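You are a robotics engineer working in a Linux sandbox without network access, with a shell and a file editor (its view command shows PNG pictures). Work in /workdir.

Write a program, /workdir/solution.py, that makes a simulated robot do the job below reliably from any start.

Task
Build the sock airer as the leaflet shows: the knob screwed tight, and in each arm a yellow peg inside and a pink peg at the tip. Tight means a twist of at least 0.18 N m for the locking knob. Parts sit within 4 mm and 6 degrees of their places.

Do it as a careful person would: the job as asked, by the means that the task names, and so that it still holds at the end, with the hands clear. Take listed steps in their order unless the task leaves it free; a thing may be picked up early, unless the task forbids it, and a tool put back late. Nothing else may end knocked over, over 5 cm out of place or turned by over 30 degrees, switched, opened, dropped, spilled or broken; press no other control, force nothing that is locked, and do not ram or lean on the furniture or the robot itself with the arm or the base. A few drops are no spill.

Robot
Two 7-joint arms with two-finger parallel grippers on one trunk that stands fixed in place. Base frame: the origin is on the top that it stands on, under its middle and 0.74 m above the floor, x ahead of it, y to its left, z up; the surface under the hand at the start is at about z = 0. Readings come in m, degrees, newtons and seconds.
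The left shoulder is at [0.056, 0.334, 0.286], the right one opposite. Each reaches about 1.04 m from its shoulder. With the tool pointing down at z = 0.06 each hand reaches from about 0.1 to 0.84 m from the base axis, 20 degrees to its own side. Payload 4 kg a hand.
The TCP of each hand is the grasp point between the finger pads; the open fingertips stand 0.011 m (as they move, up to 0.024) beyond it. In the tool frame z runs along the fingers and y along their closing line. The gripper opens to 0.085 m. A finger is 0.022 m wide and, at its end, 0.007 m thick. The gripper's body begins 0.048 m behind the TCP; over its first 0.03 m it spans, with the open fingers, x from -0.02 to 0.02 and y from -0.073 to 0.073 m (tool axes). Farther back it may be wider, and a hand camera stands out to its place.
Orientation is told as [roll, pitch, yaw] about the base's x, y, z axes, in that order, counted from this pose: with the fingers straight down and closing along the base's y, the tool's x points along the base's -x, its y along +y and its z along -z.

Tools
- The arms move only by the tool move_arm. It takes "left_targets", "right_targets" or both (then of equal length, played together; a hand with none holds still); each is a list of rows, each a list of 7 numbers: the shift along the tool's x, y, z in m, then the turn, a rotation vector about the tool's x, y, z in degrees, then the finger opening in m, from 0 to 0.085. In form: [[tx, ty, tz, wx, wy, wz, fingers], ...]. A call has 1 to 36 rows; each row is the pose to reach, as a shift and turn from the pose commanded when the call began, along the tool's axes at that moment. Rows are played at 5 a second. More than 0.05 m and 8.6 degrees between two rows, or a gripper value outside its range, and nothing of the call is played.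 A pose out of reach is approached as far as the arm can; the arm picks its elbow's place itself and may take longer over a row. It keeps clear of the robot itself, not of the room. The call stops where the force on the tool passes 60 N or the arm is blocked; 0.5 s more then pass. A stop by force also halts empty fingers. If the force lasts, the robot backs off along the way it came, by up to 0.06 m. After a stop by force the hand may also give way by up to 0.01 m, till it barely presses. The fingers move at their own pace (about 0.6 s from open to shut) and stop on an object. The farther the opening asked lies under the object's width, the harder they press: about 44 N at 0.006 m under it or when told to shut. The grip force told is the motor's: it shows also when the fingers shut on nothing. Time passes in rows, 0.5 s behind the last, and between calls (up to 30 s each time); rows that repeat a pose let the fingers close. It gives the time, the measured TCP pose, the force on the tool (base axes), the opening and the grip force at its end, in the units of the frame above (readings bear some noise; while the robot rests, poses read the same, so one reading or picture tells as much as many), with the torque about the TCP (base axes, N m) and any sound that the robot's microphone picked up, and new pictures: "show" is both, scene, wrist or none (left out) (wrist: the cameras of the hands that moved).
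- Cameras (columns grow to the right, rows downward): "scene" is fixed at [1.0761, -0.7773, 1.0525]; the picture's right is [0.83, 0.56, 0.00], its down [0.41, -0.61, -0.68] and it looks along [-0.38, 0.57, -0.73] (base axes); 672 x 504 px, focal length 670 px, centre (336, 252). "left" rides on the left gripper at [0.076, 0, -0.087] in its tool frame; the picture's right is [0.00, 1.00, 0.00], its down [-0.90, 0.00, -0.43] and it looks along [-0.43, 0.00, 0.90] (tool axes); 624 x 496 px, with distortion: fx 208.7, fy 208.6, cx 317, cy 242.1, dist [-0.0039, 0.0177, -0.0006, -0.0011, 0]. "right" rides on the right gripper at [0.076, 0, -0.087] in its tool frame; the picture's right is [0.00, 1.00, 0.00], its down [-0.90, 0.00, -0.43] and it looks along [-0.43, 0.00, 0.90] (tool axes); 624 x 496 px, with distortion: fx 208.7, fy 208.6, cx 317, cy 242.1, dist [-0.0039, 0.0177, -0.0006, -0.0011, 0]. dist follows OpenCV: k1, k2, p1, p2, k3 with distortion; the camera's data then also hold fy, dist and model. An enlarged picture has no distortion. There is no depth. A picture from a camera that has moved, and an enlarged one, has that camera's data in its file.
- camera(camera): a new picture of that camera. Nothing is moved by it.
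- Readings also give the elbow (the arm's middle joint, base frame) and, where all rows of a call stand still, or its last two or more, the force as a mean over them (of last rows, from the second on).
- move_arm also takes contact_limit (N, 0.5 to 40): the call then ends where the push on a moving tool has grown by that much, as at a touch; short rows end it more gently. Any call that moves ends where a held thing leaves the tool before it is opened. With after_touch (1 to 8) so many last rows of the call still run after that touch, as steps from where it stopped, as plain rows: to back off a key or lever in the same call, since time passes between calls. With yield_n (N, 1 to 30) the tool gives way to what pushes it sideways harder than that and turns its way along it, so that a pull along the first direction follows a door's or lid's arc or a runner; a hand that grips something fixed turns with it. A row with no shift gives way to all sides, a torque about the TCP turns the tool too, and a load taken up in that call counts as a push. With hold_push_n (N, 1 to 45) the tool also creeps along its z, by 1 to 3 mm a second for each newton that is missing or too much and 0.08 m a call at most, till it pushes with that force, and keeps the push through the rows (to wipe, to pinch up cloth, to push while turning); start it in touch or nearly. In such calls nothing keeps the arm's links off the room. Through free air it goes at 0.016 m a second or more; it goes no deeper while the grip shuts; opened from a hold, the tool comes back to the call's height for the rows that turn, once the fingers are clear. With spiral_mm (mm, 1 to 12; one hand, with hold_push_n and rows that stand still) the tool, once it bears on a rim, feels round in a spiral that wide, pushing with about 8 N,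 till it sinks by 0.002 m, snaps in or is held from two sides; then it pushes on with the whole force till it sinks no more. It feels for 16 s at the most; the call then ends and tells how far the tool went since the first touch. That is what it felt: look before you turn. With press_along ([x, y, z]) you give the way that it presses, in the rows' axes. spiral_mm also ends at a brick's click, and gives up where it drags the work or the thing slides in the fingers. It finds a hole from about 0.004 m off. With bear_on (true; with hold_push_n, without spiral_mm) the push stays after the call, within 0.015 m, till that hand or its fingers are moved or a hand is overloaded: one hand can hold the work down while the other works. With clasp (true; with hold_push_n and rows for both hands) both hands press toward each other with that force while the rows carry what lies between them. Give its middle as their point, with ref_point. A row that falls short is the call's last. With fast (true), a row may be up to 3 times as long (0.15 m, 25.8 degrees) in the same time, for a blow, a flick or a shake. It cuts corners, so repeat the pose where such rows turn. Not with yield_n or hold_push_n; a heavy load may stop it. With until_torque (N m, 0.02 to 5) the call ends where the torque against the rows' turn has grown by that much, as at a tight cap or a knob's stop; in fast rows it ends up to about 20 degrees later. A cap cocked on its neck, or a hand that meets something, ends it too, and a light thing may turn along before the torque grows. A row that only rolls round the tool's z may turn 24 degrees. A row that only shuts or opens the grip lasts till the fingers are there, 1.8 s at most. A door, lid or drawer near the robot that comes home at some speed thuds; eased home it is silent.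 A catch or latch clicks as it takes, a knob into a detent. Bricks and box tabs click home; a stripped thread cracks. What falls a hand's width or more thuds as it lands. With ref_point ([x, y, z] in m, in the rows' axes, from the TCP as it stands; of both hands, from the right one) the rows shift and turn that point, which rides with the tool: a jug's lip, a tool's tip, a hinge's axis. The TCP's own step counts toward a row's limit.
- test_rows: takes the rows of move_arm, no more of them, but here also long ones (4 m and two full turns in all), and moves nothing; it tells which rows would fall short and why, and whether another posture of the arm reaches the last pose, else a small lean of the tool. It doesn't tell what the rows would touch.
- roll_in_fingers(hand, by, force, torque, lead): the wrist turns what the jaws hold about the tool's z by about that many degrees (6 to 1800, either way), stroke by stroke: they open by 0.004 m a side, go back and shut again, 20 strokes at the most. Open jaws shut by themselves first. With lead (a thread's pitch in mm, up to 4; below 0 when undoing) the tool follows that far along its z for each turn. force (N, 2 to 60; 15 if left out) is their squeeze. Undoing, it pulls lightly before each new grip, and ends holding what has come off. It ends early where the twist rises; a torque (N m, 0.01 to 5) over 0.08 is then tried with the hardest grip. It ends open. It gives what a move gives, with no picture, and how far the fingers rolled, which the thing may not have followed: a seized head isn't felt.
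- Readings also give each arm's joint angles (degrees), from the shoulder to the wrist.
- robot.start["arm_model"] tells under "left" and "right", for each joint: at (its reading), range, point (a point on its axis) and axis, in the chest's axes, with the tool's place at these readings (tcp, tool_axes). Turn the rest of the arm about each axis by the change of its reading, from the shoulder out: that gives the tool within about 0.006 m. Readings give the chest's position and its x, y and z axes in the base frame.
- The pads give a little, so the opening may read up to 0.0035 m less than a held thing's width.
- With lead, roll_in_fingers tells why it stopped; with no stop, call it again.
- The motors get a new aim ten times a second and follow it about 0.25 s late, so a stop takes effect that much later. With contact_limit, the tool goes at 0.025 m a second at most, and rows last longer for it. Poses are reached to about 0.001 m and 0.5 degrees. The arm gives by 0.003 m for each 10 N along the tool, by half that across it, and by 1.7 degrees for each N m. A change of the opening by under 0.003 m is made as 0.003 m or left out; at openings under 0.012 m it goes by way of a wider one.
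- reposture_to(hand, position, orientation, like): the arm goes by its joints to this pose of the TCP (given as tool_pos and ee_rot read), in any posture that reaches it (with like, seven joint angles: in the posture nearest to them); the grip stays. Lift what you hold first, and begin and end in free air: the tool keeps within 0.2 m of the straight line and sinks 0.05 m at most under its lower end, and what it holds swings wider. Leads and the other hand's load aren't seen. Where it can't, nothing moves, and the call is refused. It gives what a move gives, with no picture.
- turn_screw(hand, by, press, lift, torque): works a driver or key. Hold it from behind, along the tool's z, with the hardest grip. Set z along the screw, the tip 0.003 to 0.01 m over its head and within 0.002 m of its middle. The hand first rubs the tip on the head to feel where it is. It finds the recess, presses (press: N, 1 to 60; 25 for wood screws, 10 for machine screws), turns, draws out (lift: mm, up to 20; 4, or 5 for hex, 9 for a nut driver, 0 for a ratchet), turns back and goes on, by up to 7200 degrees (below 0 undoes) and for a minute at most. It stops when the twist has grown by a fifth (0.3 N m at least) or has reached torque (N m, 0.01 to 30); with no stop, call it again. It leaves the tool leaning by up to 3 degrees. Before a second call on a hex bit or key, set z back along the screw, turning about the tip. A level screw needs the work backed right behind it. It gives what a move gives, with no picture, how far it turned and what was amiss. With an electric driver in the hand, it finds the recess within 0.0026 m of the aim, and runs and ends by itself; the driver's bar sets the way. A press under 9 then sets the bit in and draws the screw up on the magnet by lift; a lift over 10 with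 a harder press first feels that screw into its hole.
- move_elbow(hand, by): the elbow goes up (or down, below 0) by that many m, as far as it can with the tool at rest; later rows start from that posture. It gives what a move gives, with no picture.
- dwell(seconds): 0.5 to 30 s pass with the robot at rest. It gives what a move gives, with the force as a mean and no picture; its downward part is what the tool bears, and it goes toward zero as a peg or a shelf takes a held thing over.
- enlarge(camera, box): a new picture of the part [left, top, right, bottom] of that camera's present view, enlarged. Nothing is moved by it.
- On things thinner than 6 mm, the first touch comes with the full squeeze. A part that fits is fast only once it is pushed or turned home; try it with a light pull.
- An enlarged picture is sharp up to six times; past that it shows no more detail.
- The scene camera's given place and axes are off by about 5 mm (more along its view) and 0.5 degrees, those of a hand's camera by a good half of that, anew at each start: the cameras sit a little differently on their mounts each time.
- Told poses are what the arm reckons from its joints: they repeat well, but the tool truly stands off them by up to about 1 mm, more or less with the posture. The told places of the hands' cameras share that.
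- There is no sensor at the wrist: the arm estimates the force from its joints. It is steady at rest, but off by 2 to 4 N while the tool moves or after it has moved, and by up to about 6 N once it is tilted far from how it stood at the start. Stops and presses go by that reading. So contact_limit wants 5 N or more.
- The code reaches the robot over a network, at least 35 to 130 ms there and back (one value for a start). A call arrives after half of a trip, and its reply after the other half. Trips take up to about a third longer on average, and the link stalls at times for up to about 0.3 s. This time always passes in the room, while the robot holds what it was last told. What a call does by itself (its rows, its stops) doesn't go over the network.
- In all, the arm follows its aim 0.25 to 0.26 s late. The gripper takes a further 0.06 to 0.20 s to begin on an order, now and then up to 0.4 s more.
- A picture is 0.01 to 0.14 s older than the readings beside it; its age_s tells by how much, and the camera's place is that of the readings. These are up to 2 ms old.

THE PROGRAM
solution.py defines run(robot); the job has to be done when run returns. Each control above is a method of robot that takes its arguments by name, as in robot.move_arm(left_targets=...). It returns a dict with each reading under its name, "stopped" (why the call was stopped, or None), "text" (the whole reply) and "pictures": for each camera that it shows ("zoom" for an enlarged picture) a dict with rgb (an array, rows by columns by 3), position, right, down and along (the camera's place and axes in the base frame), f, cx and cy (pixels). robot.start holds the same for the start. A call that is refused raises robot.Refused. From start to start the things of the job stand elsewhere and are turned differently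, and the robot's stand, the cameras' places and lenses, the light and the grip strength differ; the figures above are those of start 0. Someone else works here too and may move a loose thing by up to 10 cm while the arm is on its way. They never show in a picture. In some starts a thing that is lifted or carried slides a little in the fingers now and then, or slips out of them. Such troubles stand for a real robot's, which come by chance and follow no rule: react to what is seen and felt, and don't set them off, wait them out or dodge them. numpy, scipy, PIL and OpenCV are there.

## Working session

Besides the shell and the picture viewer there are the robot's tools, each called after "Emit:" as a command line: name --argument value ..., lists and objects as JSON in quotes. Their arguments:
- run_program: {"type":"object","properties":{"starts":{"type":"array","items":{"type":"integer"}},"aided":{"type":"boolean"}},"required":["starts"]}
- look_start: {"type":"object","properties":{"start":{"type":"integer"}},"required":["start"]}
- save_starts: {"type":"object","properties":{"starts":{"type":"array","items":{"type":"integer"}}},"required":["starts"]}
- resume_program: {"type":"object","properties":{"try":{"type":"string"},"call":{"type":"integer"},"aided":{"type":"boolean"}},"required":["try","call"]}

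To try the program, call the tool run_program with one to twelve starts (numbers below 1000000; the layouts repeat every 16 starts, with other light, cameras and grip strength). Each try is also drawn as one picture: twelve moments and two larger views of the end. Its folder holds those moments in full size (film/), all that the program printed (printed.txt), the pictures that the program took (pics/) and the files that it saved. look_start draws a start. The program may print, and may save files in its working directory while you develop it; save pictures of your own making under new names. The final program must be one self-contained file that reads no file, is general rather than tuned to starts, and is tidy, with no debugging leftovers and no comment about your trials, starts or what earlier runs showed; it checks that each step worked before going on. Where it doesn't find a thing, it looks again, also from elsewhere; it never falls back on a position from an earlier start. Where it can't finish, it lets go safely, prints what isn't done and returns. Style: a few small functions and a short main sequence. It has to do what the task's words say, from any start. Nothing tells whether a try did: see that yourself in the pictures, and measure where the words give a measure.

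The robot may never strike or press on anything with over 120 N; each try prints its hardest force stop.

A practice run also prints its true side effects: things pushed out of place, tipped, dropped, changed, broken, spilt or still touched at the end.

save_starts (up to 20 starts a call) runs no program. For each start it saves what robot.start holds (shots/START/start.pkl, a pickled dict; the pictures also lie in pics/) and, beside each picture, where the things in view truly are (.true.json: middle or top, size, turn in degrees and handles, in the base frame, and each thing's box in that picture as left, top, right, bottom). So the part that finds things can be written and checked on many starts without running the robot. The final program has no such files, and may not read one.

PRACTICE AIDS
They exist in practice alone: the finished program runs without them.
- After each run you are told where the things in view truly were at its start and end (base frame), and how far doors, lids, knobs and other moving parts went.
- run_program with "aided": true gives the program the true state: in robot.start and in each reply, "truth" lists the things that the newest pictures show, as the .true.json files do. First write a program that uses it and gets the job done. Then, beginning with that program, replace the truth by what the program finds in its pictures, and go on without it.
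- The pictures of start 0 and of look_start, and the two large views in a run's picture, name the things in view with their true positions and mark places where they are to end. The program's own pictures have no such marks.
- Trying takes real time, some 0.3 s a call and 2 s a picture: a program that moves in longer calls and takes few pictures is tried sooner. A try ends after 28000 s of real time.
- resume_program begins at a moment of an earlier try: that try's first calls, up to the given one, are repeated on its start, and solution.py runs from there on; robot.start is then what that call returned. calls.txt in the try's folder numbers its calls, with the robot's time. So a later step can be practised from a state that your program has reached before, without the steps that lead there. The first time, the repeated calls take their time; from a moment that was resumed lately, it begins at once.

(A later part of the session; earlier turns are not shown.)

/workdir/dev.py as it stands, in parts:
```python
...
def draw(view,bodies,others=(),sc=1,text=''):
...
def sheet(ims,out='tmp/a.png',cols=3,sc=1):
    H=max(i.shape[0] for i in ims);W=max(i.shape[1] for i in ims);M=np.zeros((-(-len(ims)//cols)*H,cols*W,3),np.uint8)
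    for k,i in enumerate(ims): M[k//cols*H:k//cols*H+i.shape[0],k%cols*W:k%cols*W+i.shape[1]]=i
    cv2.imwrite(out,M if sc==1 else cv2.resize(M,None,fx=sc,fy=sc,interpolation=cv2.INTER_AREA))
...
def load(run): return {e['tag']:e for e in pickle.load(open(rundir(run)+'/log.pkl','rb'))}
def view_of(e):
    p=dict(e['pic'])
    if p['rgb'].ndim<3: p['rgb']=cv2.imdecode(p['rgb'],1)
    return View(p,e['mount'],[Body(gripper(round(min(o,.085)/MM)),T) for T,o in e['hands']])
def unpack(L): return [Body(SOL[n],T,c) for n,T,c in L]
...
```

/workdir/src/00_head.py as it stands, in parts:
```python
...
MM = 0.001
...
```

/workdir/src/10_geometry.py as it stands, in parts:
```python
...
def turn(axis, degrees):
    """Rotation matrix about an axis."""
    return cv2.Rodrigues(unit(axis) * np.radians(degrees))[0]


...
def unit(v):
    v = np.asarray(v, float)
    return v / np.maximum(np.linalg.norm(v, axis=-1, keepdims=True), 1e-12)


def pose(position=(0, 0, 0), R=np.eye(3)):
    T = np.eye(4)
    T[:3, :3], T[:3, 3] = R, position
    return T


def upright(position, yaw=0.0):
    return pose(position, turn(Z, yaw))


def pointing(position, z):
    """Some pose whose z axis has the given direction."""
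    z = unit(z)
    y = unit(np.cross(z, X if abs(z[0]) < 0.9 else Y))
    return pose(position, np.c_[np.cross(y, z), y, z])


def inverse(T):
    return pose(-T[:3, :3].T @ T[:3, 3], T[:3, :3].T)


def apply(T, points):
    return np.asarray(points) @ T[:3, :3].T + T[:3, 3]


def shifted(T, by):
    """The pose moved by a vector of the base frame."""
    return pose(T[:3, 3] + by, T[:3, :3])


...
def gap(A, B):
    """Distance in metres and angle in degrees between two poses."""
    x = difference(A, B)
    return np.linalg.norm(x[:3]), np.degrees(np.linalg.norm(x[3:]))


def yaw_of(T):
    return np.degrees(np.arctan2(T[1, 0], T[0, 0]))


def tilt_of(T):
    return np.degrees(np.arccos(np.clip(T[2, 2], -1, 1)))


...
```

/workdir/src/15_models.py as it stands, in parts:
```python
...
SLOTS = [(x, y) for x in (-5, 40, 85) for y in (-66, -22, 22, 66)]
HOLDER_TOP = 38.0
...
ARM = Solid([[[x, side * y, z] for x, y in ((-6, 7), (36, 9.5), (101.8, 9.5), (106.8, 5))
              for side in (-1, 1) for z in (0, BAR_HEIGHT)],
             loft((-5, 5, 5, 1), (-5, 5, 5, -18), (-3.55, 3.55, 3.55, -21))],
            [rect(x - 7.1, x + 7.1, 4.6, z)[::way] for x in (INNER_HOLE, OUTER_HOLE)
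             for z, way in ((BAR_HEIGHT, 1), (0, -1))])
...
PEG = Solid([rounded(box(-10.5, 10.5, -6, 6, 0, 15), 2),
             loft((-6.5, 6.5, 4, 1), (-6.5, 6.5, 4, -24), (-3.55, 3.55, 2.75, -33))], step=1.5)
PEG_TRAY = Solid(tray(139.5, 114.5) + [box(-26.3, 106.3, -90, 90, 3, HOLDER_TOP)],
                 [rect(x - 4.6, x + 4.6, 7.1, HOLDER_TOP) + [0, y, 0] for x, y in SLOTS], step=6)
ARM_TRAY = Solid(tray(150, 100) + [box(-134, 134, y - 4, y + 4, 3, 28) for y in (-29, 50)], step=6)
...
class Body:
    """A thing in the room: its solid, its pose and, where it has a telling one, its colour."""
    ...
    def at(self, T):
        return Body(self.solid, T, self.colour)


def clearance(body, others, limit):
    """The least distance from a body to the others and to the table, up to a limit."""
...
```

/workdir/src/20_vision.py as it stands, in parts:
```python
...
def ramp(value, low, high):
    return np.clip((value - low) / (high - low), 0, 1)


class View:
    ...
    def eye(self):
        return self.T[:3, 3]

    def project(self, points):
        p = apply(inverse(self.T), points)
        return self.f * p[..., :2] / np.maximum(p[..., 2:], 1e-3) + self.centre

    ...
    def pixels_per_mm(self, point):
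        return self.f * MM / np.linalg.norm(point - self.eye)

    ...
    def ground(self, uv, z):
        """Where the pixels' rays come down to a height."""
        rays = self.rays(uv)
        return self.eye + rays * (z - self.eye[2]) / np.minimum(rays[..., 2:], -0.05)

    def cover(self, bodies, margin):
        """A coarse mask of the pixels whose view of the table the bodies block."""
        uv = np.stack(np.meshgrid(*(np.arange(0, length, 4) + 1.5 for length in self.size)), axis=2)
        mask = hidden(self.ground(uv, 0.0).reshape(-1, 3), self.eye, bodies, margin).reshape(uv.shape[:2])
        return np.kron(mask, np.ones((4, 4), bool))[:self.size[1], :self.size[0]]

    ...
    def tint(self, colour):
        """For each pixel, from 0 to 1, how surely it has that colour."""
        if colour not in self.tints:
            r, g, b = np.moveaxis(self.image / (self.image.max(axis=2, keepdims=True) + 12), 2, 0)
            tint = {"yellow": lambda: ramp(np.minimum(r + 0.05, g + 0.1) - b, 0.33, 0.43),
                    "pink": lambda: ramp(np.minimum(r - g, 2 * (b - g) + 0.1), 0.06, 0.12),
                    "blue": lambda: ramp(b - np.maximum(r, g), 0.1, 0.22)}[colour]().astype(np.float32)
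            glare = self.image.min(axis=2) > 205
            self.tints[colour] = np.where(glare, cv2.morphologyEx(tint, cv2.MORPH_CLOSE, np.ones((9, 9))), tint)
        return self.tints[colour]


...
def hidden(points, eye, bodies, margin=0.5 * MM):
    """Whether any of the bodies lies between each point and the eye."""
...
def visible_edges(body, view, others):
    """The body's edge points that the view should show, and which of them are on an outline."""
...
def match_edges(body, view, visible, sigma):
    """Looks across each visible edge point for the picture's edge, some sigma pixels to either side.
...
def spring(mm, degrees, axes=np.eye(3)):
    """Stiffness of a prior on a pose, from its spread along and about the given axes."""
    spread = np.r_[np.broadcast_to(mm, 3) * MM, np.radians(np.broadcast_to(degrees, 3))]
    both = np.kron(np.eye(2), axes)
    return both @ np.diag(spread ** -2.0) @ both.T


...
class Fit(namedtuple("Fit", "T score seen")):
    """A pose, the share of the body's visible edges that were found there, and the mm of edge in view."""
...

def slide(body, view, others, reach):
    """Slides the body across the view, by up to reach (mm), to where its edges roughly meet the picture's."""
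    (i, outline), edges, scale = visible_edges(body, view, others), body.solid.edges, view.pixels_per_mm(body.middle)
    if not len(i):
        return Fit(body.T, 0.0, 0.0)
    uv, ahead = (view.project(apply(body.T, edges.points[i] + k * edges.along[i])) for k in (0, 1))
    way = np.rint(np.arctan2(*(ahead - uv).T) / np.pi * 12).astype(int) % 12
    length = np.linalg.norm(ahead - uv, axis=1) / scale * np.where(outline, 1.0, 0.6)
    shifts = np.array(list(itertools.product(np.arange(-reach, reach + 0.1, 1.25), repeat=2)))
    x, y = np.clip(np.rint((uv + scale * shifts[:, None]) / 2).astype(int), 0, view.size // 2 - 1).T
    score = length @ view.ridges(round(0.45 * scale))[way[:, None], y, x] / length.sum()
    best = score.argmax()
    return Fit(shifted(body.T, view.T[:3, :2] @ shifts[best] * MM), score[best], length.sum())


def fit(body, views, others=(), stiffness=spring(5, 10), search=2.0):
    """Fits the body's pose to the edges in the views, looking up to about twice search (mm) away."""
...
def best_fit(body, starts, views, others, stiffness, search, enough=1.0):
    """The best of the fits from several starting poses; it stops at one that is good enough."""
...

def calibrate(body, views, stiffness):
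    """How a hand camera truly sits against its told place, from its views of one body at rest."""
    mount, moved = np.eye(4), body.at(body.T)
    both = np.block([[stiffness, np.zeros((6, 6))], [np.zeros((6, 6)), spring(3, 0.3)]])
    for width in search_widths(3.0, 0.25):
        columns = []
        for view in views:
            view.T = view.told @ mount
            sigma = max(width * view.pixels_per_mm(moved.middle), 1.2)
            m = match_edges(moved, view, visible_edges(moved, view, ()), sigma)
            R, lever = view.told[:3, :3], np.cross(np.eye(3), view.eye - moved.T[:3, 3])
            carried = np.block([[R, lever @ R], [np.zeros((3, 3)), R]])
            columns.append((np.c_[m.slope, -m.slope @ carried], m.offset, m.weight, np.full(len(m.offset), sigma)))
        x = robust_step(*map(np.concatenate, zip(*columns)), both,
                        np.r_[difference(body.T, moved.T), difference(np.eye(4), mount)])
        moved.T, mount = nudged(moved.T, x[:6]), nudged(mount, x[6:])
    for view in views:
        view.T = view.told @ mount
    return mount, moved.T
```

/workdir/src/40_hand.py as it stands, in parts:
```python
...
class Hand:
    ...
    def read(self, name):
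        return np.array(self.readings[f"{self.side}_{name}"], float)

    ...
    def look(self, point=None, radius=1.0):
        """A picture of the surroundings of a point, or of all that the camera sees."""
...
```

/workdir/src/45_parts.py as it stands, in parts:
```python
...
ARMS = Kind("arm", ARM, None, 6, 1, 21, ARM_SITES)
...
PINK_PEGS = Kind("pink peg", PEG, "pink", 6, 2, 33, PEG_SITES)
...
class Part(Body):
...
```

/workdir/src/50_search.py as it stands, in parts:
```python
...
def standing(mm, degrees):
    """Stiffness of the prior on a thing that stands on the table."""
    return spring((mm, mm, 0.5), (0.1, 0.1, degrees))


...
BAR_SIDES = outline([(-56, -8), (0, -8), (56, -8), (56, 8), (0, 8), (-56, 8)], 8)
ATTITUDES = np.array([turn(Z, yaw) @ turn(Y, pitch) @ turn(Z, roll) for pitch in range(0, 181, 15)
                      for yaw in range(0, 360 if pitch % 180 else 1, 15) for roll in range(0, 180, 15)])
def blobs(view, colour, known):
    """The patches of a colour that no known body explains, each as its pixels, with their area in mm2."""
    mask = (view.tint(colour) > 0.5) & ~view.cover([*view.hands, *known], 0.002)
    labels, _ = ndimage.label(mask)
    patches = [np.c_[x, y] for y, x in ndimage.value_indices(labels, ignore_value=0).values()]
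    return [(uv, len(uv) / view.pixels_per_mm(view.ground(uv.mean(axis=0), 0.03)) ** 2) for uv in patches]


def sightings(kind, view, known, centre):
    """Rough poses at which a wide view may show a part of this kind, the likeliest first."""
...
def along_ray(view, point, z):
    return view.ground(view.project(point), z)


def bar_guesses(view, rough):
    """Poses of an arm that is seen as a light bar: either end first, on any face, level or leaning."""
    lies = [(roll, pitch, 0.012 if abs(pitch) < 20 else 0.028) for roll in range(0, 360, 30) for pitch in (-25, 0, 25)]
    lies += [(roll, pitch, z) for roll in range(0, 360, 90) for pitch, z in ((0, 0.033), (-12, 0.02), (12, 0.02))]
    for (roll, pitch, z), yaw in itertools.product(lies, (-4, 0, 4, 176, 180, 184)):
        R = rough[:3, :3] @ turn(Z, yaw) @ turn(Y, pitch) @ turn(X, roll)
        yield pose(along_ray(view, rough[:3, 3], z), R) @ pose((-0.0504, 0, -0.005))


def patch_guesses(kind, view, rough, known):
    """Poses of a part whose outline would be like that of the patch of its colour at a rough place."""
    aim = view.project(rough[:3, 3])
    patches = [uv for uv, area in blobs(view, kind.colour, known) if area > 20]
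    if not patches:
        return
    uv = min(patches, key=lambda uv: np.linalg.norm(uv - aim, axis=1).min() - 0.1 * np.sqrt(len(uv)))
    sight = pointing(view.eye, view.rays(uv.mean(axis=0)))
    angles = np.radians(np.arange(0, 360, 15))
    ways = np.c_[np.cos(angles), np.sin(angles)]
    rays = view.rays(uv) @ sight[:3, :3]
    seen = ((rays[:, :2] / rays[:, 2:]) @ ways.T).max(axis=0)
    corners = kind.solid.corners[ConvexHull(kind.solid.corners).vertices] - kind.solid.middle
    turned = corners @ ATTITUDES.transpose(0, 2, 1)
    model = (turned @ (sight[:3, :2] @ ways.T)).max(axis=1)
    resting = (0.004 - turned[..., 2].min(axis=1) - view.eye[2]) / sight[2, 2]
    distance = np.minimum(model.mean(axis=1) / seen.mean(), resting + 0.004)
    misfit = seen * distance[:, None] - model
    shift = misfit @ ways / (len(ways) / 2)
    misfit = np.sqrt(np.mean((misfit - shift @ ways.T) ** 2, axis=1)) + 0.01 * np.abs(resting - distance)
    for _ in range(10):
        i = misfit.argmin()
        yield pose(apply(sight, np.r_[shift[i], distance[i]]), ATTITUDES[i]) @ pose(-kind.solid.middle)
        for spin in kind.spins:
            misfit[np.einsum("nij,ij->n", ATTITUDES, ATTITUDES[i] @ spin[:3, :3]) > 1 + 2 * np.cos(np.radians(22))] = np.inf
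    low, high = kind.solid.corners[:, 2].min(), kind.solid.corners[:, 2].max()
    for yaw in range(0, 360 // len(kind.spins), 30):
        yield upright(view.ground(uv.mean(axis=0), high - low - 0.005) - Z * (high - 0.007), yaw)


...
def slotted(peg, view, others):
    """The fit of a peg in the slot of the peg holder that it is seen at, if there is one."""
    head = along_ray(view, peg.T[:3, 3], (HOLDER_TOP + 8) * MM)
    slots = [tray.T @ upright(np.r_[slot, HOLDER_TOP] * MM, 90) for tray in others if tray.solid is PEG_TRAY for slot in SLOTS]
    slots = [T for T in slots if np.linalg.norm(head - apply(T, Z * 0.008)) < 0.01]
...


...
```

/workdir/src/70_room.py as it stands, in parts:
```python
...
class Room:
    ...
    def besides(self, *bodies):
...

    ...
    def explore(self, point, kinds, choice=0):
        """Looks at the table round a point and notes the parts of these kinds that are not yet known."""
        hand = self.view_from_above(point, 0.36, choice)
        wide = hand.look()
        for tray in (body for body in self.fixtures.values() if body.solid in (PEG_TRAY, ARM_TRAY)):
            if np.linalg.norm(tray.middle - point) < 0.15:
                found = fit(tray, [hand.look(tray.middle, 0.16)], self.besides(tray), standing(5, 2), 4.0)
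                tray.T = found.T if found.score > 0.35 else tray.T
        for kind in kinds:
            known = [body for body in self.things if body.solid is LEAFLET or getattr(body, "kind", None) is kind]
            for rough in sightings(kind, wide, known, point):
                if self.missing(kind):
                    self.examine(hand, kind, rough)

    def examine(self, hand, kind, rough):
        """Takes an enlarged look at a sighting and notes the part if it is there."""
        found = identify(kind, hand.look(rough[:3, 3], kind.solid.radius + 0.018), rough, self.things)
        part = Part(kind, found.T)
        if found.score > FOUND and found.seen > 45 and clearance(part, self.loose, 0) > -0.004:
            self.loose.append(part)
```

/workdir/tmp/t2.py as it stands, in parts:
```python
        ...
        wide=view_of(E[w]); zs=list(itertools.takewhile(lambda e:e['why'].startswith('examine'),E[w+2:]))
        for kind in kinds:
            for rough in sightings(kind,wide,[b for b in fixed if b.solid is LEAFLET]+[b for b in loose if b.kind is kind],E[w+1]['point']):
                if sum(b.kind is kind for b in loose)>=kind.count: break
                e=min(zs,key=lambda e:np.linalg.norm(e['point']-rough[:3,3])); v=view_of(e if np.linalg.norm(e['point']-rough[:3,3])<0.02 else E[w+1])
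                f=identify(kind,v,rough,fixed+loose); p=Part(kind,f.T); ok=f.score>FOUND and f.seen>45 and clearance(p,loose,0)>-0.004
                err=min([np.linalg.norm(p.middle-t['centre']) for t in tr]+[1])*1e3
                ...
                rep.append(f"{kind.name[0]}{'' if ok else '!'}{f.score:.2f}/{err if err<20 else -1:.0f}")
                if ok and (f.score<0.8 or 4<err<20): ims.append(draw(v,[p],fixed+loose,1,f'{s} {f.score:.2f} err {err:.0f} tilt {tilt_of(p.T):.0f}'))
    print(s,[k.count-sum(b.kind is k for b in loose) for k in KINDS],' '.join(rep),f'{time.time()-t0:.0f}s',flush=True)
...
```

View /workdir/tmp/a.png

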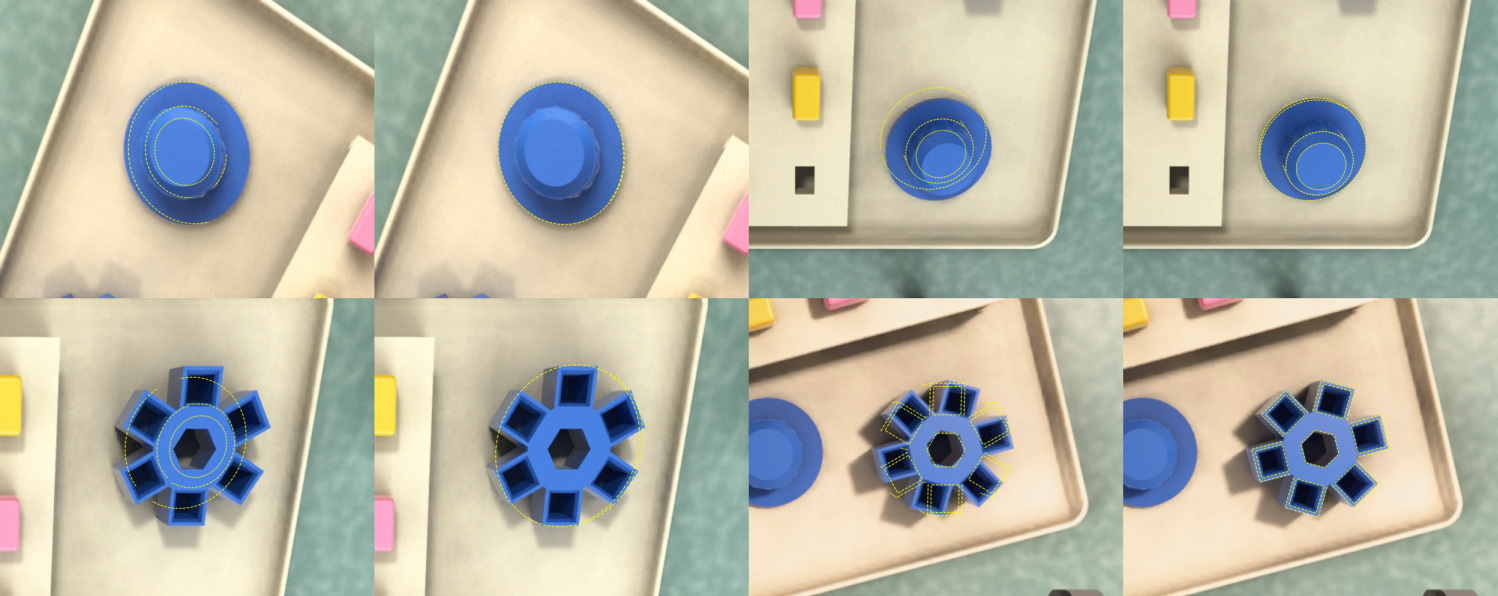

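```bash
cd /workdir && cat > tmp/t4.py <<'E'
exec(open('/workdir/dev.py').read())
ims=[]
for s,tag in((34,'v33'),(43,'v35'),(44,'v33'),(32,'v33')):
    L=load(f'012_start{s}'); e=L[tag]; v=view_of(e); oth=[b for b in unpack(e['things']) if b.solid in(PEG_TRAY,)]
    p=Part(PINK_PEGS,pose(e['point'])); f=slotted(p,v,oth); p.T=f.T
    m=match_edges(p,v,visible_edges(p,v,oth),1.2); print(s,f.score,f.seen,v.pixels_per_mm(p.middle)); print(m.offset.round(1)); print(m.found.round(1))
    im=draw(v,[p],oth,4); c=(v.project(p.middle)*4).astype(int); ims.append(im[c[1]-250:c[1]+250,c[0]-200:c[0]+200])
sheet(ims,cols=4,sc=0.8)
E
python3 tmp/t4.py | head -24
```

```text
34 0.5998555980044736 72.90792023353585 3.5164463359062106
[-0.  -0.1  0.1  0.1  0.1  0.2  0.3 -0.6 -0.6 -0.3 -0.1  0.2  0.6  0.7  0.7  0.6  0.4  0.1 -0.  -0.1 -0.1 -0.2 -0.3 -0.3 -0.4 -0.5 -0.7 -0.9 -1.  -0.8 -0.4  0.5 -0.
  0.  -0.1 -0.2 -0.2 -1.7 -0.5 -0.  -1.1 -0.8 -0.9 -1.3 -1.6 -2.   0.3  0.3  0.2  0.1 -0.  -0.1  0.4 -0.2  0.   0.2  0.1  0.  -0.7 -0.8 -0.8 -0.8 -0.8  0.6  0.3  0. ]
[0.4 0.3 0.5 0.4 0.4 0.5 0.2 0.9 0.8 1.  1.  1.  0.9 0.8 0.8 0.8 1.  0.9 0.6 0.5 0.5 0.4 0.2 0.1 0.1 0.1 0.3 0.2 0.1 0.1 1.  0.9 1.  1.  1.  1.  1.  0.  0.1 0.4 0.6 0.6
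 0.5 0.6 0.2 0.2 1.  1.  1.  1.  1.  1.  1.  0.3 1.  1.  1.  1.  0.8 0.8 0.8 0.8 0.6 0.9 1.  1. ]
43 0.6944754293877934 74.45913407402531 3.3689026820933896
[-3.  -3.1 -3.1 -2.9 -2.9 -0.4 -3.1 -3.2 -1.2 -0.5 -0.3 -0.9 -0.9 -0.7 -0.9 -0.8 -0.4  0.2 -0.2 -0.2 -0.1 -0.5 -0.4  0.1  0.4  0.3  0.  -0.4 -0.4 -0.2 -0.1  0.  -0.1
  0.2  0.2 -0.4  0.2 -0.2 -0.3  0.1 -0.1  0.1  0.1  0.1  0.1 -0.1 -0.   0.1 -0.3 -0.1 -3.1 -2.7 -0.4 -0.2 -0.1 -0.1  0.2  0.2  0.2 -0.3 -2.1 -2.1 -0.2 -0.4 -2.1 -2.3
 -1.1 -1.9]
[0.  0.  0.  0.  0.  1.  0.  0.  0.6 0.9 1.  0.8 0.7 0.7 0.7 0.8 0.9 1.  1.  1.  1.  0.9 0.9 0.7 0.7 0.9 0.9 0.8 0.9 0.9 1.  0.9 0.8 0.9 1.  0.3 1.  0.6 0.2 1.  1.  1.
 1.  1.  1.  1.  1.  1.  1.  1.  0.  0.  1.  1.  1.  1.  1.  1.  1.  1.  0.1 0.1 1.  0.9 0.1 0.1 0.7 0.2]
44 0.5866199229168524 71.61681332300459 3.5272122122209733
[ 0.2  0.3  0.3 -2.4 -2.3 -2.3  0.1  0.2  0.2  0.3  0.2  0.2 -0.  -0.2 -0.2  0.3 -0.1 -0.2 -0.2 -0.3 -0.2 -0.2  0.   0.1  0.1  0.1  0.1 -0.1  0.5  0.  -0.1 -0.1  0.3
  0.2  0.2 -0.1  0.1  0.1 -0.2  0.6 -3.3 -0.5 -0.4 -0.3 -0.3 -0.3 -0.3 -0.4 -2.6 -2.8 -2.5 -2.  -1.6 -1.7 -2.6 -2.5 -3.  -3.2 -0.4 -3.2 -2.4 -2.7 -0.2  0.2 -2.5 -2.8]
[1.  1.  1.  0.1 0.1 0.1 0.1 0.1 0.1 0.1 0.1 0.1 0.1 0.1 0.3 0.1 1.  1.  1.  1.  1.  1.  1.  0.9 0.9 0.9 0.9 0.9 0.9 1.  1.  1.  1.  1.  0.8 1.  1.  1.  1.  0.4 0.  0.9
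 0.7 0.5 0.3 0.2 0.1 0.1 0.1 0.  0.1 0.2 0.4 0.4 0.1 0.1 0.  0.  0.9 0.  0.1 0.1 0.1 0.5 0.1 0.1]
32 0.38769147160850204 74.35585072109515 3.396911104953118
[-3.8  0.1 -4.5  3.5 -1.   3.7 -3.4  1.1 -1.2 -4.5 -3.3 -2.8  2.1  2.  -4.3 -4.8  3.3  0.4  0.3 -0.1 -0.2 -0.2 -0.9 -3.7 -1.6 -0.4  0.1  0.2  0.1 -0.1  0.1  0.2  0.1
  0.1  0.2 -5.2  0.3 -4.7 -5.   0.4 -3.6 -3.9  1.4  0.8 -0.4 -1.   3.1  1.3 -0.7  3.2  4.2  4.4  1.8  0.   0.1  0.5 -2.1  0.5 -1.7 -1.9 -1.7 -1.8  0.6 -0.2 -2.2 -3.8
  1.7  0.9]
[0.  0.1 0.  0.  0.  0.  0.  0.  0.  0.  0.  0.  0.  0.  0.  0.  0.  0.2 0.5 0.5 0.4 0.4 0.  0.  0.  0.8 1.  1.  1.  1.  1.  1.  1.  1.  1.  0.  1.  0.  0.  0.4 0.  0.
 0.  0.  0.  0.  0.  0.2 0.  0.  0.  0.  0.  0.5 1.  0.9 0.2 0.9 0.2 0.2 0.2 0.2 0.9 1.  0.  0.  0.4 0.8]
```

View /workdir/tmp/a.png

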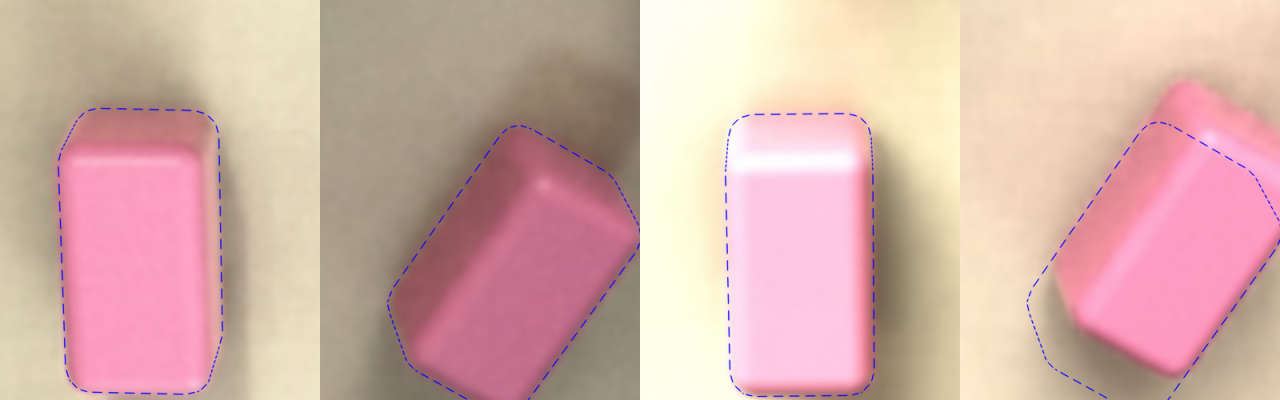

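```bash
cd /workdir && python3 - <<'E'
p='src/20_vision.py'; s=open(p).read()
s=s.replace('ramp(np.minimum(r - g, 2 * (b - g) + 0.1), 0.06, 0.12)','ramp(np.minimum(r - g, r + b - 2 * g), 0.07, 0.12)')
s=s.replace('''def slide(body, view, others, reach):
    """Slides the body across the view, by up to reach (mm), to where its edges roughly meet the picture's."""''','''def slide(body, view, others, reach, count=1):
    """Slides the body across the view, by up to reach (mm), to places where its edges roughly meet the picture's."""''')
s=s.replace('''    if not len(i):
        return Fit(body.T, 0.0, 0.0)
    uv, ahead''','''    if not len(i):
        return []
    uv, ahead''')
s=s.replace('''    best = score.argmax()
    return Fit(shifted(body.T, view.T[:3, :2] @ shifts[best] * MM), score[best], length.sum())
''','''    places = []
    for _ in range(count):
        best = score.argmax()
        places.append(Fit(shifted(body.T, view.T[:3, :2] @ shifts[best] * MM), score[best], length.sum()))
        score[np.linalg.norm(shifts - shifts[best], axis=1) < 2] = 0
    return places
''')
s=s.replace('''def calibrate(body''','''def refit(body, view, others, stiffness, reach, turns=()):
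    """Fits a body that should be within reach (mm) of its pose, or of that pose turned in one of the given ways."""
    slid = [found for R in (np.eye(3), *turns) for found in
            slide(body.at(pose(body.middle, R @ body.T[:3, :3]) @ pose(-body.solid.middle)), view, others, reach, 3)]
    starts = [found.T for found in sorted(slid, key=lambda found: -found.evidence)[:5]]
    return best_fit(body, [body.T, *starts], [view], others, stiffness, 1.5, 0.93)


def calibrate(body''')
open(p,'w').write(s)
p='src/50_search.py'; s=open(p).read()
a=s.index('def patch_guesses')
s=s[:a]+'''def patch_at(view, colour, point, others):
    """The pixels of the patch of a colour that lies at a point."""
    patches = [uv for uv, area in blobs(view, colour, [body for body in others if body.colour == colour]) if area > 20]
    return min(patches, key=lambda uv: np.linalg.norm(uv - view.project(point), axis=1).min() - 0.1 * np.sqrt(len(uv)),
               default=np.zeros((0, 2)))


def patch_guesses(kind, view, patch, attitudes, count):
    """Poses of a part, in some of the given attitudes, whose outline would be like that of a patch."""
    sight = pointing(view.eye, view.rays(patch.mean(axis=0)))
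    angles = np.radians(np.arange(0, 360, 15))
    ways = np.c_[np.cos(angles), np.sin(angles)]
    rays = view.rays(patch) @ sight[:3, :3]
    seen = ((rays[:, :2] / rays[:, 2:]) @ ways.T).max(axis=0)
    corners = kind.solid.corners[ConvexHull(kind.solid.corners).vertices] - kind.solid.middle
    turned = corners @ attitudes.transpose(0, 2, 1)
    model = (turned @ (sight[:3, :2] @ ways.T)).max(axis=1)
    resting = (0.004 - turned[..., 2].min(axis=1) - view.eye[2]) / sight[2, 2]
    distance = np.minimum(model.mean(axis=1) / seen.mean(), resting + 0.004)
    misfit = seen * distance[:, None] - model
    shift = misfit @ ways / (len(ways) / 2)
    misfit = np.sqrt(np.mean((misfit - shift @ ways.T) ** 2, axis=1)) + 0.01 * np.abs(resting - distance)
    for _ in range(count):
        i = misfit.argmin()
        yield pose(apply(sight, np.r_[shift[i], distance[i]]), attitudes[i]) @ pose(-kind.solid.middle)
        for spin in kind.spins:
            misfit[np.einsum("nij,ij->n", attitudes, attitudes[i] @ spin[:3, :3]) > 1 + 2 * np.cos(np.radians(22))] = np.inf


def resting_fit(part, view, others):
    """Fits a loose part, and again with its height set if it is about on the table or on a tray's floor."""
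    found = fit(part, [view], others, spring((4, 4, 8), 12, view.T[:3, :3]), 2.0)
    part = part.at(found.T)
    in_tray = any(np.all(np.abs(apply(inverse(tray.T), part.middle)[:2]) < tray.solid.half[:2])
                  for tray in others if tray.solid in (PEG_TRAY, ARM_TRAY))
    drop, ray = part.bottom - 0.004 * in_tray, unit(part.middle - view.eye)
    if drop > 0.007:
        return found
    part.T = shifted(part.T, ray * drop / max(-ray[2], 0.4))
    return fit(part, [view], others, spring((4, 4, 0.5), 4, view.T[:3, :3]), 1.5)


def slot_fits(peg, view, others):
    """The fit of a peg in the slot of the peg holder that it is seen at, if there is one."""
    head = along_ray(view, peg.T[:3, 3], (HOLDER_TOP + 8) * MM)
    slots = [tray.T @ upright(np.r_[slot, HOLDER_TOP] * MM, 90) for tray in others if tray.solid is PEG_TRAY for slot in SLOTS]
    return [refit(peg.at(T), view, others, spring((3, 3, 0.3), (1, 1, 5)), 5)
            for T in slots if np.linalg.norm(head - apply(T, Z * 0.008)) < 0.01]


def identify(kind, view, rough, others):
    """The best fit of a part of this kind to what an enlarged view shows at a rough place."""
    def covered(found):
        return np.mean(hidden(view.ground(patch[::7], -0.02), view.eye, [part.at(found.T)], 0.7 * MM)) if kind.colour else 1

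    def worth(found):
        sunk = clearance(part.at(found.T), others, 0) < -0.004
        return found.evidence * covered(found) ** 3 * (1.3 if tilt_of(found.T) < 6 else 1) * (0.3 if sunk else 1)

    part = Part(kind, rough)
    if kind.colour:
        patch = patch_at(view, kind.colour, rough[:3, 3], others)
        for found in slot_fits(part, view, others) if len(patch) and kind.solid is PEG else ():
            if found.score > 0.5 and covered(found) > 0.9:
                return found
        starts = [T for attitudes, count in ((UPRIGHT, 2), (ATTITUDES, 12)) if len(patch)
                  for T in patch_guesses(kind, view, patch, attitudes, count)]
    else:
        slid = [found for T in bar_guesses(view, rough) for found in slide(part.at(T), view, others, 10)]
        starts = [found.T for found in sorted(slid, key=lambda found: -found.evidence)[:12]]
    return max((resting_fit(part.at(T), view, others) for T in starts), key=worth, default=Fit(rough, 0.0, 0.0))
'''
s=s.replace('''ATTITUDES = np''','''UPRIGHT = np.array([turn(Z, yaw) for yaw in range(0, 180, 4)])
ATTITUDES = np''')
s=s.replace('''    mask = (view.tint(colour) > 0.5) & ~view.cover([*view.hands, *known], 0.002)
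''','''    bridge = np.ones((1 + 2 * round(0.002 * view.f),) * 2)
    mask = (cv2.morphologyEx(view.tint(colour), cv2.MORPH_CLOSE, bridge) > 0.5) & ~view.cover([*view.hands, *known], 0.002)
''')
open(p,'w').write(s)
p='src/70_room.py'; s=open(p).read()
s=s.replace("found = fit(tray, [hand.look(tray.middle, 0.16)], self.besides(tray), standing(5, 2), 4.0)","found = refit(tray, hand.look(tray.middle, 0.16), self.besides(tray), standing(5, 2), 8)")
s=s.replace("found.seen > 45","found.seen > 35")
open(p,'w').write(s)
s=open('tmp/t2.py').read()
s=s.replace("        for kind in kinds:\n","""        for tray in fixed:
            if tray.solid in(PEG_TRAY,ARM_TRAY) and np.linalg.norm(tray.middle-E[w+1]['point'])<.15:
                f=refit(tray,view_of(E[w+1]),[b for b in fixed if b is not tray],standing(5,2),8); rep.append(f'T{f.score:.2f}/{gap(f.T,tray.T)[0]*1e3:.0f}'); tray.T=f.T
        for kind in kinds:
""").replace("f.seen>45","f.seen>35").replace("f.score<0.8 or","f.score<0.68 or kind is ARMS and tilt_of(p.T)>12 or kind.colour and tilt_of(p.T)>6 or")
open('tmp/t2.py','w').write(s)
E
cat > tmp/both.sh <<'E'
cd /workdir; (python3 tmp/t2.py 33 36 40 39 41 42 > tmp/o1.txt 2>&1 & python3 tmp/t2.py 43 44 45 46 32 34 > tmp/o2.txt 2>&1; wait); cat tmp/o1.txt tmp/o2.txt | sed 's/0\././g; s/\/-1//g'
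python3 - <<'F'
exec(open('/workdir/dev.py').read())
ims=pickle.load(open('tmp/ims33.pkl','rb'))+pickle.load(open('tmp/ims43.pkl','rb'))
out=[]
for im in ims:
    c=im[48:448,112:512].copy(); c[:20]=im[:20,:400]; out.append(c)
print(len(out)); sheet(out,cols=7,sc=0.62)
F
E
bash tmp/both.sh
```

```text
33 [0, 0, 0, 0, 0] T.56/5 a.94/4 a.89/3 a.85/2 a.90/5 a.89/1 a.78 T.65/0 h!.12 h.84/1 l.82 y.94 y.95/2 y.96/2 y.95/2 y.85/2 y.85/2 p.84 p.85/2 p.83 p.89/2 p.90/2 p.68/1 16s
36 [0, 0, 0, 0, 0] T.62/7 a.97/2 a.97/2 a.90 a.97/1 a.89/1 a.92/1 T.66/1 h!.10 h.82/4 l.77 y.89 y.92/3 y.92/3 y.93/2 y.95/3 y.92/2 p.90 p.86/3 p.86/3 p.85/2 p.73 p.91/3 15s
40 [0, 0, 0, 0, 0] T.55/1 a.91/1 a.85/5 a.79/2 a.91/2 a.80 a.91/3 T.64/0 h!.11 h.91/0 l.76 y.89 y.91/1 y.79/1 y.82/1 y.84/0 y.87/1 p.88 p.91/1 p.88/1 p.81 p.93/2 p.76/0 16s
39 [0, 0, 0, 0, 0] T.64/0 a.92/2 a.88/1 a.89/2 a.89/2 a.89 a.64 T.69/5 h.88/3 l!.13 l.79 y.96 y.93/2 y.93/2 y.96/3 y.84/2 y.93/3 p.85 p.83/2 p.80/3 p.75/3 p.78 p.82/2 15s
41 [0, 0, 0, 0, 0] T.55/8 a.98 a.91 a.98 a.92 a.93 a.83 T.65/3 h!.09 h.76 l.76 y.87 y.87 y.87 y.91 y.72 y.82 p.83 p.76 p.76 p.81 p.81 p.79 15s
42 [0, 0, 0, 0, 0] T.56/4 a.91/2 a.94/2 a.91 a.93/3 a.91/1 a.96/2 T.63/1 h.77/2 l!.01 l.77 y.83 y.87/3 y.87/3 y.91/2 y.90/2 y.93/3 p.60 p.65/3 p.67 p.74/3 p.76/2 p.80/4 13s
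43 [0, 0, 0, 0, 0] T.55/0 a.93/4 a.89/2 a.90/2 a.82 a.85/4 a.90/3 T.63/0 h!.03 h.80/1 l.80 y.74 y.89/1 y.96/1 y.93/2 y.90/2 y.82/2 p.61 p.73/1 p.55/2 p.62/2 p.68 p.86/2 16s
44 [0, 0, 0, 0, 2] T.59/0 a.99/2 a.92/2 a.94/2 a.94/2 a.92/2 a.93 T.66/0 h.75/1 l!.00 l.70 y.58 y.68/1 y!.23 y.67/2 y!.44 y.75/1 y.82/1 y.71/2 p.60 p!.49/3 p.58 p!.52/1 p.66/1 p.78/2 17s
45 [0, 0, 0, 0, 0] T.55/3 a.95/1 a.94/1 a.78 a.93/2 a.83/2 a.87/1 T.63/3 h!.08 h.82/1 l.67 y.73 y.92/1 y.92/2 y.85/2 y.91/1 y.83/2 p.84 p.80/2 p.82 p.78/1 p.81/2 p.81/1 15s
46 [0, 0, 0, 0, 0] T.60/2 a.94/4 a.89/1 a.94/4 a.77/2 a.82/1 a.94 T.68/0 h!.13 h.86/1 l.69 y.96/3 y.68 y.92/3 y.93/3 y.92/1 y.90/1 p.91 p.87/3 p.88 p.97/3 p.96/3 p.84/7 15s
32 [0, 0, 0, 0, 2] T.59/2 a.89/11 a.95/2 a.96/1 a.88/2 a.90/3 a.87 T.60/6 h.80/3 l!.01 l.79 y.66 y.87/4 y.73/3 y.89/4 y.84/4 y.86/3 p.62 p.66/4 p.65/4 p!.55 p.67/4 p!.51 15s
34 [0, 0, 0, 0, 0] T.53/0 a.90/5 a.90/6 a.79 a.92/3 a.91/3 a.91/1 T.67/3 h!.09 h.75/2 l.73 y.96 y.86/2 y.97/1 y.93/1 y.97/1 y.95/1 p.71 p.88/1 p.97/1 p.95/1 p.87 p.85/2 15s
38
```

View /workdir/tmp/a.png

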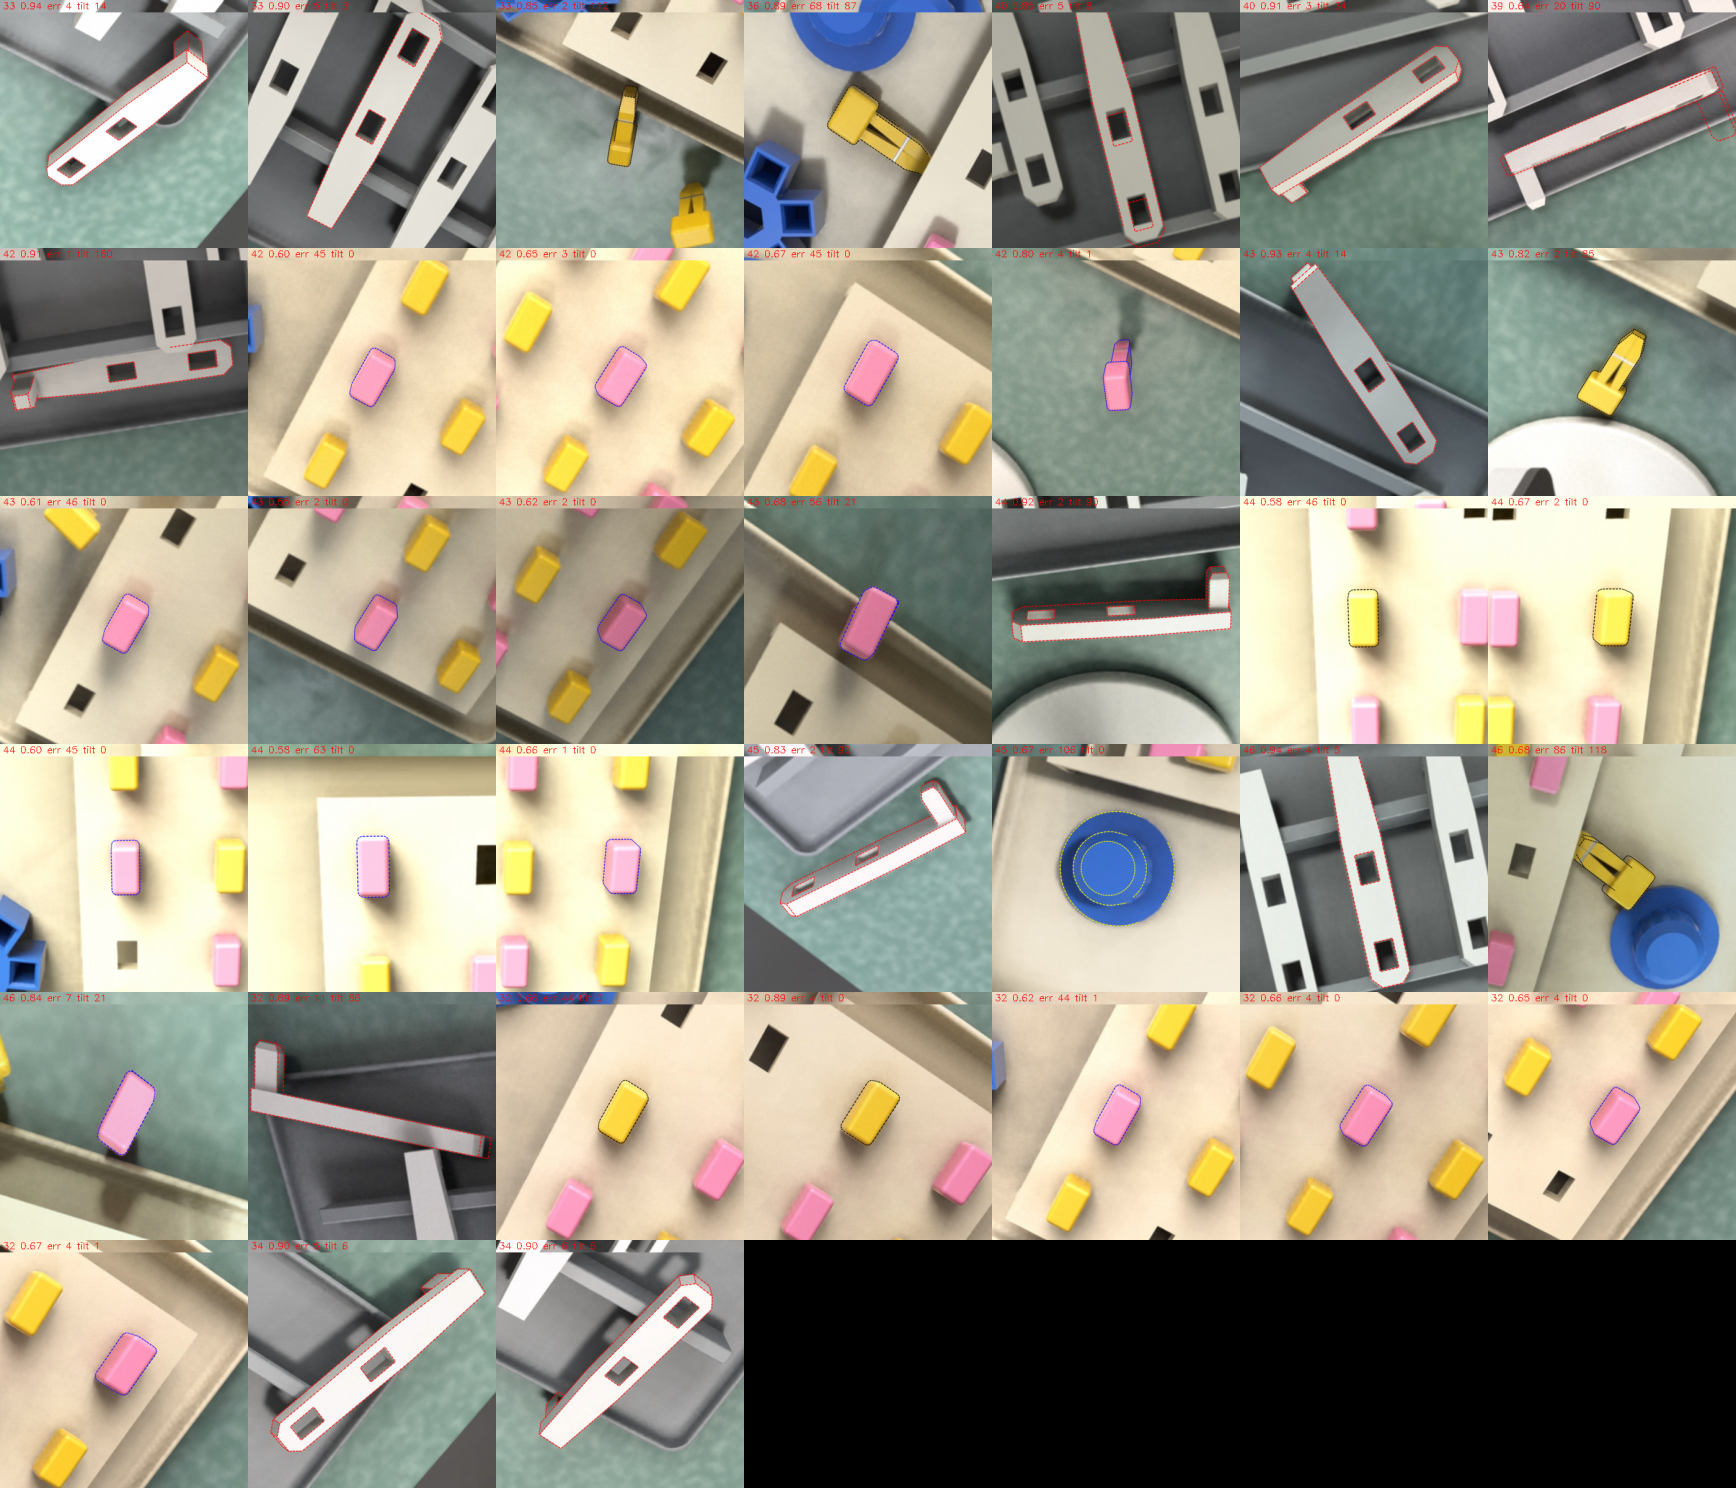

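```bash
cd /workdir && python3 - <<'E'
p='src/50_search.py'; s=open(p).read()
a=s.index('def bar_guesses'); b=s.index('def patch_at')
s=s[:a]+'''def bar_guesses(view, rough, others):
    """Poses of an arm that is seen as a light bar: the best for either end first and for each face up."""
    lies = [*itertools.product((-30, 0, 30), (-25, 0, 25), [0.02]), (0, 0, 0.009), (0, 0, 0.033), (0, -12, 0.02), (0, 12, 0.02)]
    for end, face in itertools.product((0, 180), (0, 90, 180, 270)):
        slid = []
        for (roll, pitch, z), yaw in itertools.product(lies, (-4, 0, 4)):
            R = rough[:3, :3] @ turn(Z, end + yaw) @ turn(Y, pitch) @ turn(X, face + roll)
            slid += slide(Body(ARM, pose(along_ray(view, rough[:3, 3], z), R) @ pose((-0.0504, 0, -0.005))), view, others, 12.5)
        yield from (found.T for found in sorted(slid, key=lambda found: -found.evidence)[:3])


'''+s[b:]
s=s.replace('''        slid = [found for T in bar_guesses(view, rough) for found in slide(part.at(T), view, others, 10)]
        starts = [found.T for found in sorted(slid, key=lambda found: -found.evidence)[:12]]
''','''        starts = bar_guesses(view, rough, others)
''').replace("found.score > 0.5 and covered","found.score > 0.42 and covered")
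open(p,'w').write(s)
E
sed -i 's/f.score>FOUND/f.score>(0.42 if kind.solid is PEG else 0.6)/; s/f.score<0.68 or kind is ARMS and tilt_of(p.T)>12 or kind.colour and tilt_of(p.T)>6 or 4<err<20/kind is ARMS and f.score<0.8/' tmp/t2.py; bash tmp/both.sh | sed 's/ T[^h]*h/ h/2; s/y.*p\([^ ]*\) /.. /'
```

```text
33 [0, 0, 0, 0, 0] T.56/5 a.94/4 a.87/2 a.85/2 a.86 a.89/1 a.78 T.65/0 h!.12 h.84/1 l.82 .. 20s
36 [0, 0, 0, 0, 0] T.62/7 a.97/2 a.97/2 a.90 a.97/1 a.89/1 a.92/1 T.66/1 h!.10 h.82/4 l.77 .. 21s
40 [0, 0, 0, 0, 0] T.55/1 a.91/1 a.80 a.79/2 a.91/2 a.80 a.91/3 T.64/0 h!.11 h.91/0 l.76 .. 19s
39 [0, 0, 0, 0, 0] T.64/0 a.92/2 a.88/1 a.89/2 a.89/2 a.89 a!.59 a!.51 a!.56 a!.45 a.63 T.69/5 h.88/3 l!.13 l.79 .. 24s
41 [0, 0, 0, 0, 0] T.55/8 a.98 a.90 a.98 a.92 a.93 a.83 T.65/3 h!.09 h.76 l.76 .. 18s
42 [0, 0, 0, 0, 0] T.56/4 a.91/2 a.94/2 a.91 a.93/3 a.91/1 a.96/2 T.63/1 h.77/2 l!.01 l.77 .. 16s
43 [0, 0, 0, 0, 0] T.55/0 a.94/4 a.89/2 a.83 a.83 a.81/2 a.90/3 T.63/0 h!.03 h.80/1 l.80 .. 18s
44 [0, 0, 0, 0, 0] T.59/0 a.98/3 a.92/2 a.94/2 a.94/2 a.92/2 a.93 T.66/0 h.75/1 l!.00 l.70 .. 17s
45 [0, 0, 0, 0, 0] T.55/3 a.95/1 a.94/1 a.78 a.93/2 a.83/2 a.87/1 T.63/3 h!.08 h.82/1 l.67 .. 19s
46 [0, 0, 0, 0, 0] T.60/2 a.84/2 a.95/3 a.95/4 a.78/2 a.82/1 a.94 T.68/0 h!.13 h.86/1 l.69 .. 17s
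32 [0, 0, 0, 0, 0] T.59/2 a.89/11 a.95/2 a.96/1 a.88/2 a.90/3 a.87 T.60/6 h.80/3 l!.01 l.79 .. 18s
34 [0, 0, 0, 0, 0] T.53/0 a.90/5 a.90/6 a.79 a.92/3 a.92/3 a.87/2 T.67/3 h!.09 h.75/2 l.73 .. 17s
6
```

```bash
cd /workdir && cat > tmp/t5.py <<'E'
exec(open('/workdir/dev.py').read())
ims=[]
for s,ks in((39,(5,6)),(33,(3,)),(40,(1,)),(43,(2,))):
    E=list(load(f'012_start{s}').values()); w=[i for i,e in enumerate(E) if e['why'].startswith('explore') and e['point'] is None][0]
    sc=pickle.load(open(f'tmp/scene{s%16}.pkl','rb')); fixed=unpack(sc['fixed'])
    R=sightings(ARMS,view_of(E[w]),fixed[:1],E[w+1]['point'])
    for k in ks:
        v=view_of(E[w+2+k]); fs=[resting_fit(Part(ARMS,T),v,fixed) for T in bar_guesses(v,R[k],fixed)]
        fs.sort(key=lambda f:-f.evidence); print(s,k,where:=R[k][:3,3]*1e3,yaw_of(R[k]),[(round(float(f.score),2),round(f.seen),round(tilt_of(f.T)),round(yaw_of(f.T)),round(clearance(Part(ARMS,f.T),fixed,0.01)*1e3)) for f in fs[:5]])
        ims.append(draw(v,[Part(ARMS,fs[0].T),Body(ARM,R[k]@pose((-.0504,0,-.005)),'pink')],()))
sheet(ims,cols=3,sc=0.7)
E
python3 tmp/t5.py
```

```text
39 5 [ 579.05 -180.04   25.  ] 60.000001669652114 [(0.72, 268, 92, -127, -4), (0.61, 319, 92, -125, -4), (0.59, 295, 88, -125, -2), (0.5, 451, 86, 54, -1), (0.56, 323, 94, 55, -2)]
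39 6 [ 609.05 -192.54   25.  ] 53.99999808759232 [(0.49, 418, 63, -126, -4), (0.51, 327, 5, -128, -2), (0.51, 288, 9, -127, -2), (0.46, 425, 57, 54, -1), (0.51, 285, 16, 54, -2)]
33 3 [ 451.44 -333.15   25.  ] 90.00000250447816 [(0.86, 353, 180, 90, 1), (0.9, 307, 3, 90, -4), (0.9, 307, 3, 90, -4), (0.9, 307, 3, 90, -4), (0.84, 325, 179, 90, 0)]
40 1 [ 643.  -242.8   25. ] 135.00000034162267 [(0.89, 316, 3, 135, -5), (0.89, 316, 3, 135, -5), (0.89, 316, 3, 135, -5), (0.8, 354, 175, 135, -2), (0.74, 334, 173, 135, -4)]
43 2 [ 443.74 -427.04   25.  ] 98.9999993398314 [(0.91, 318, 3, 97, -5), (0.91, 318, 3, 97, -5), (0.91, 318, 3, 97, -5), (0.83, 352, 176, 97, -1), (0.75, 329, 169, 98, -5)]
```

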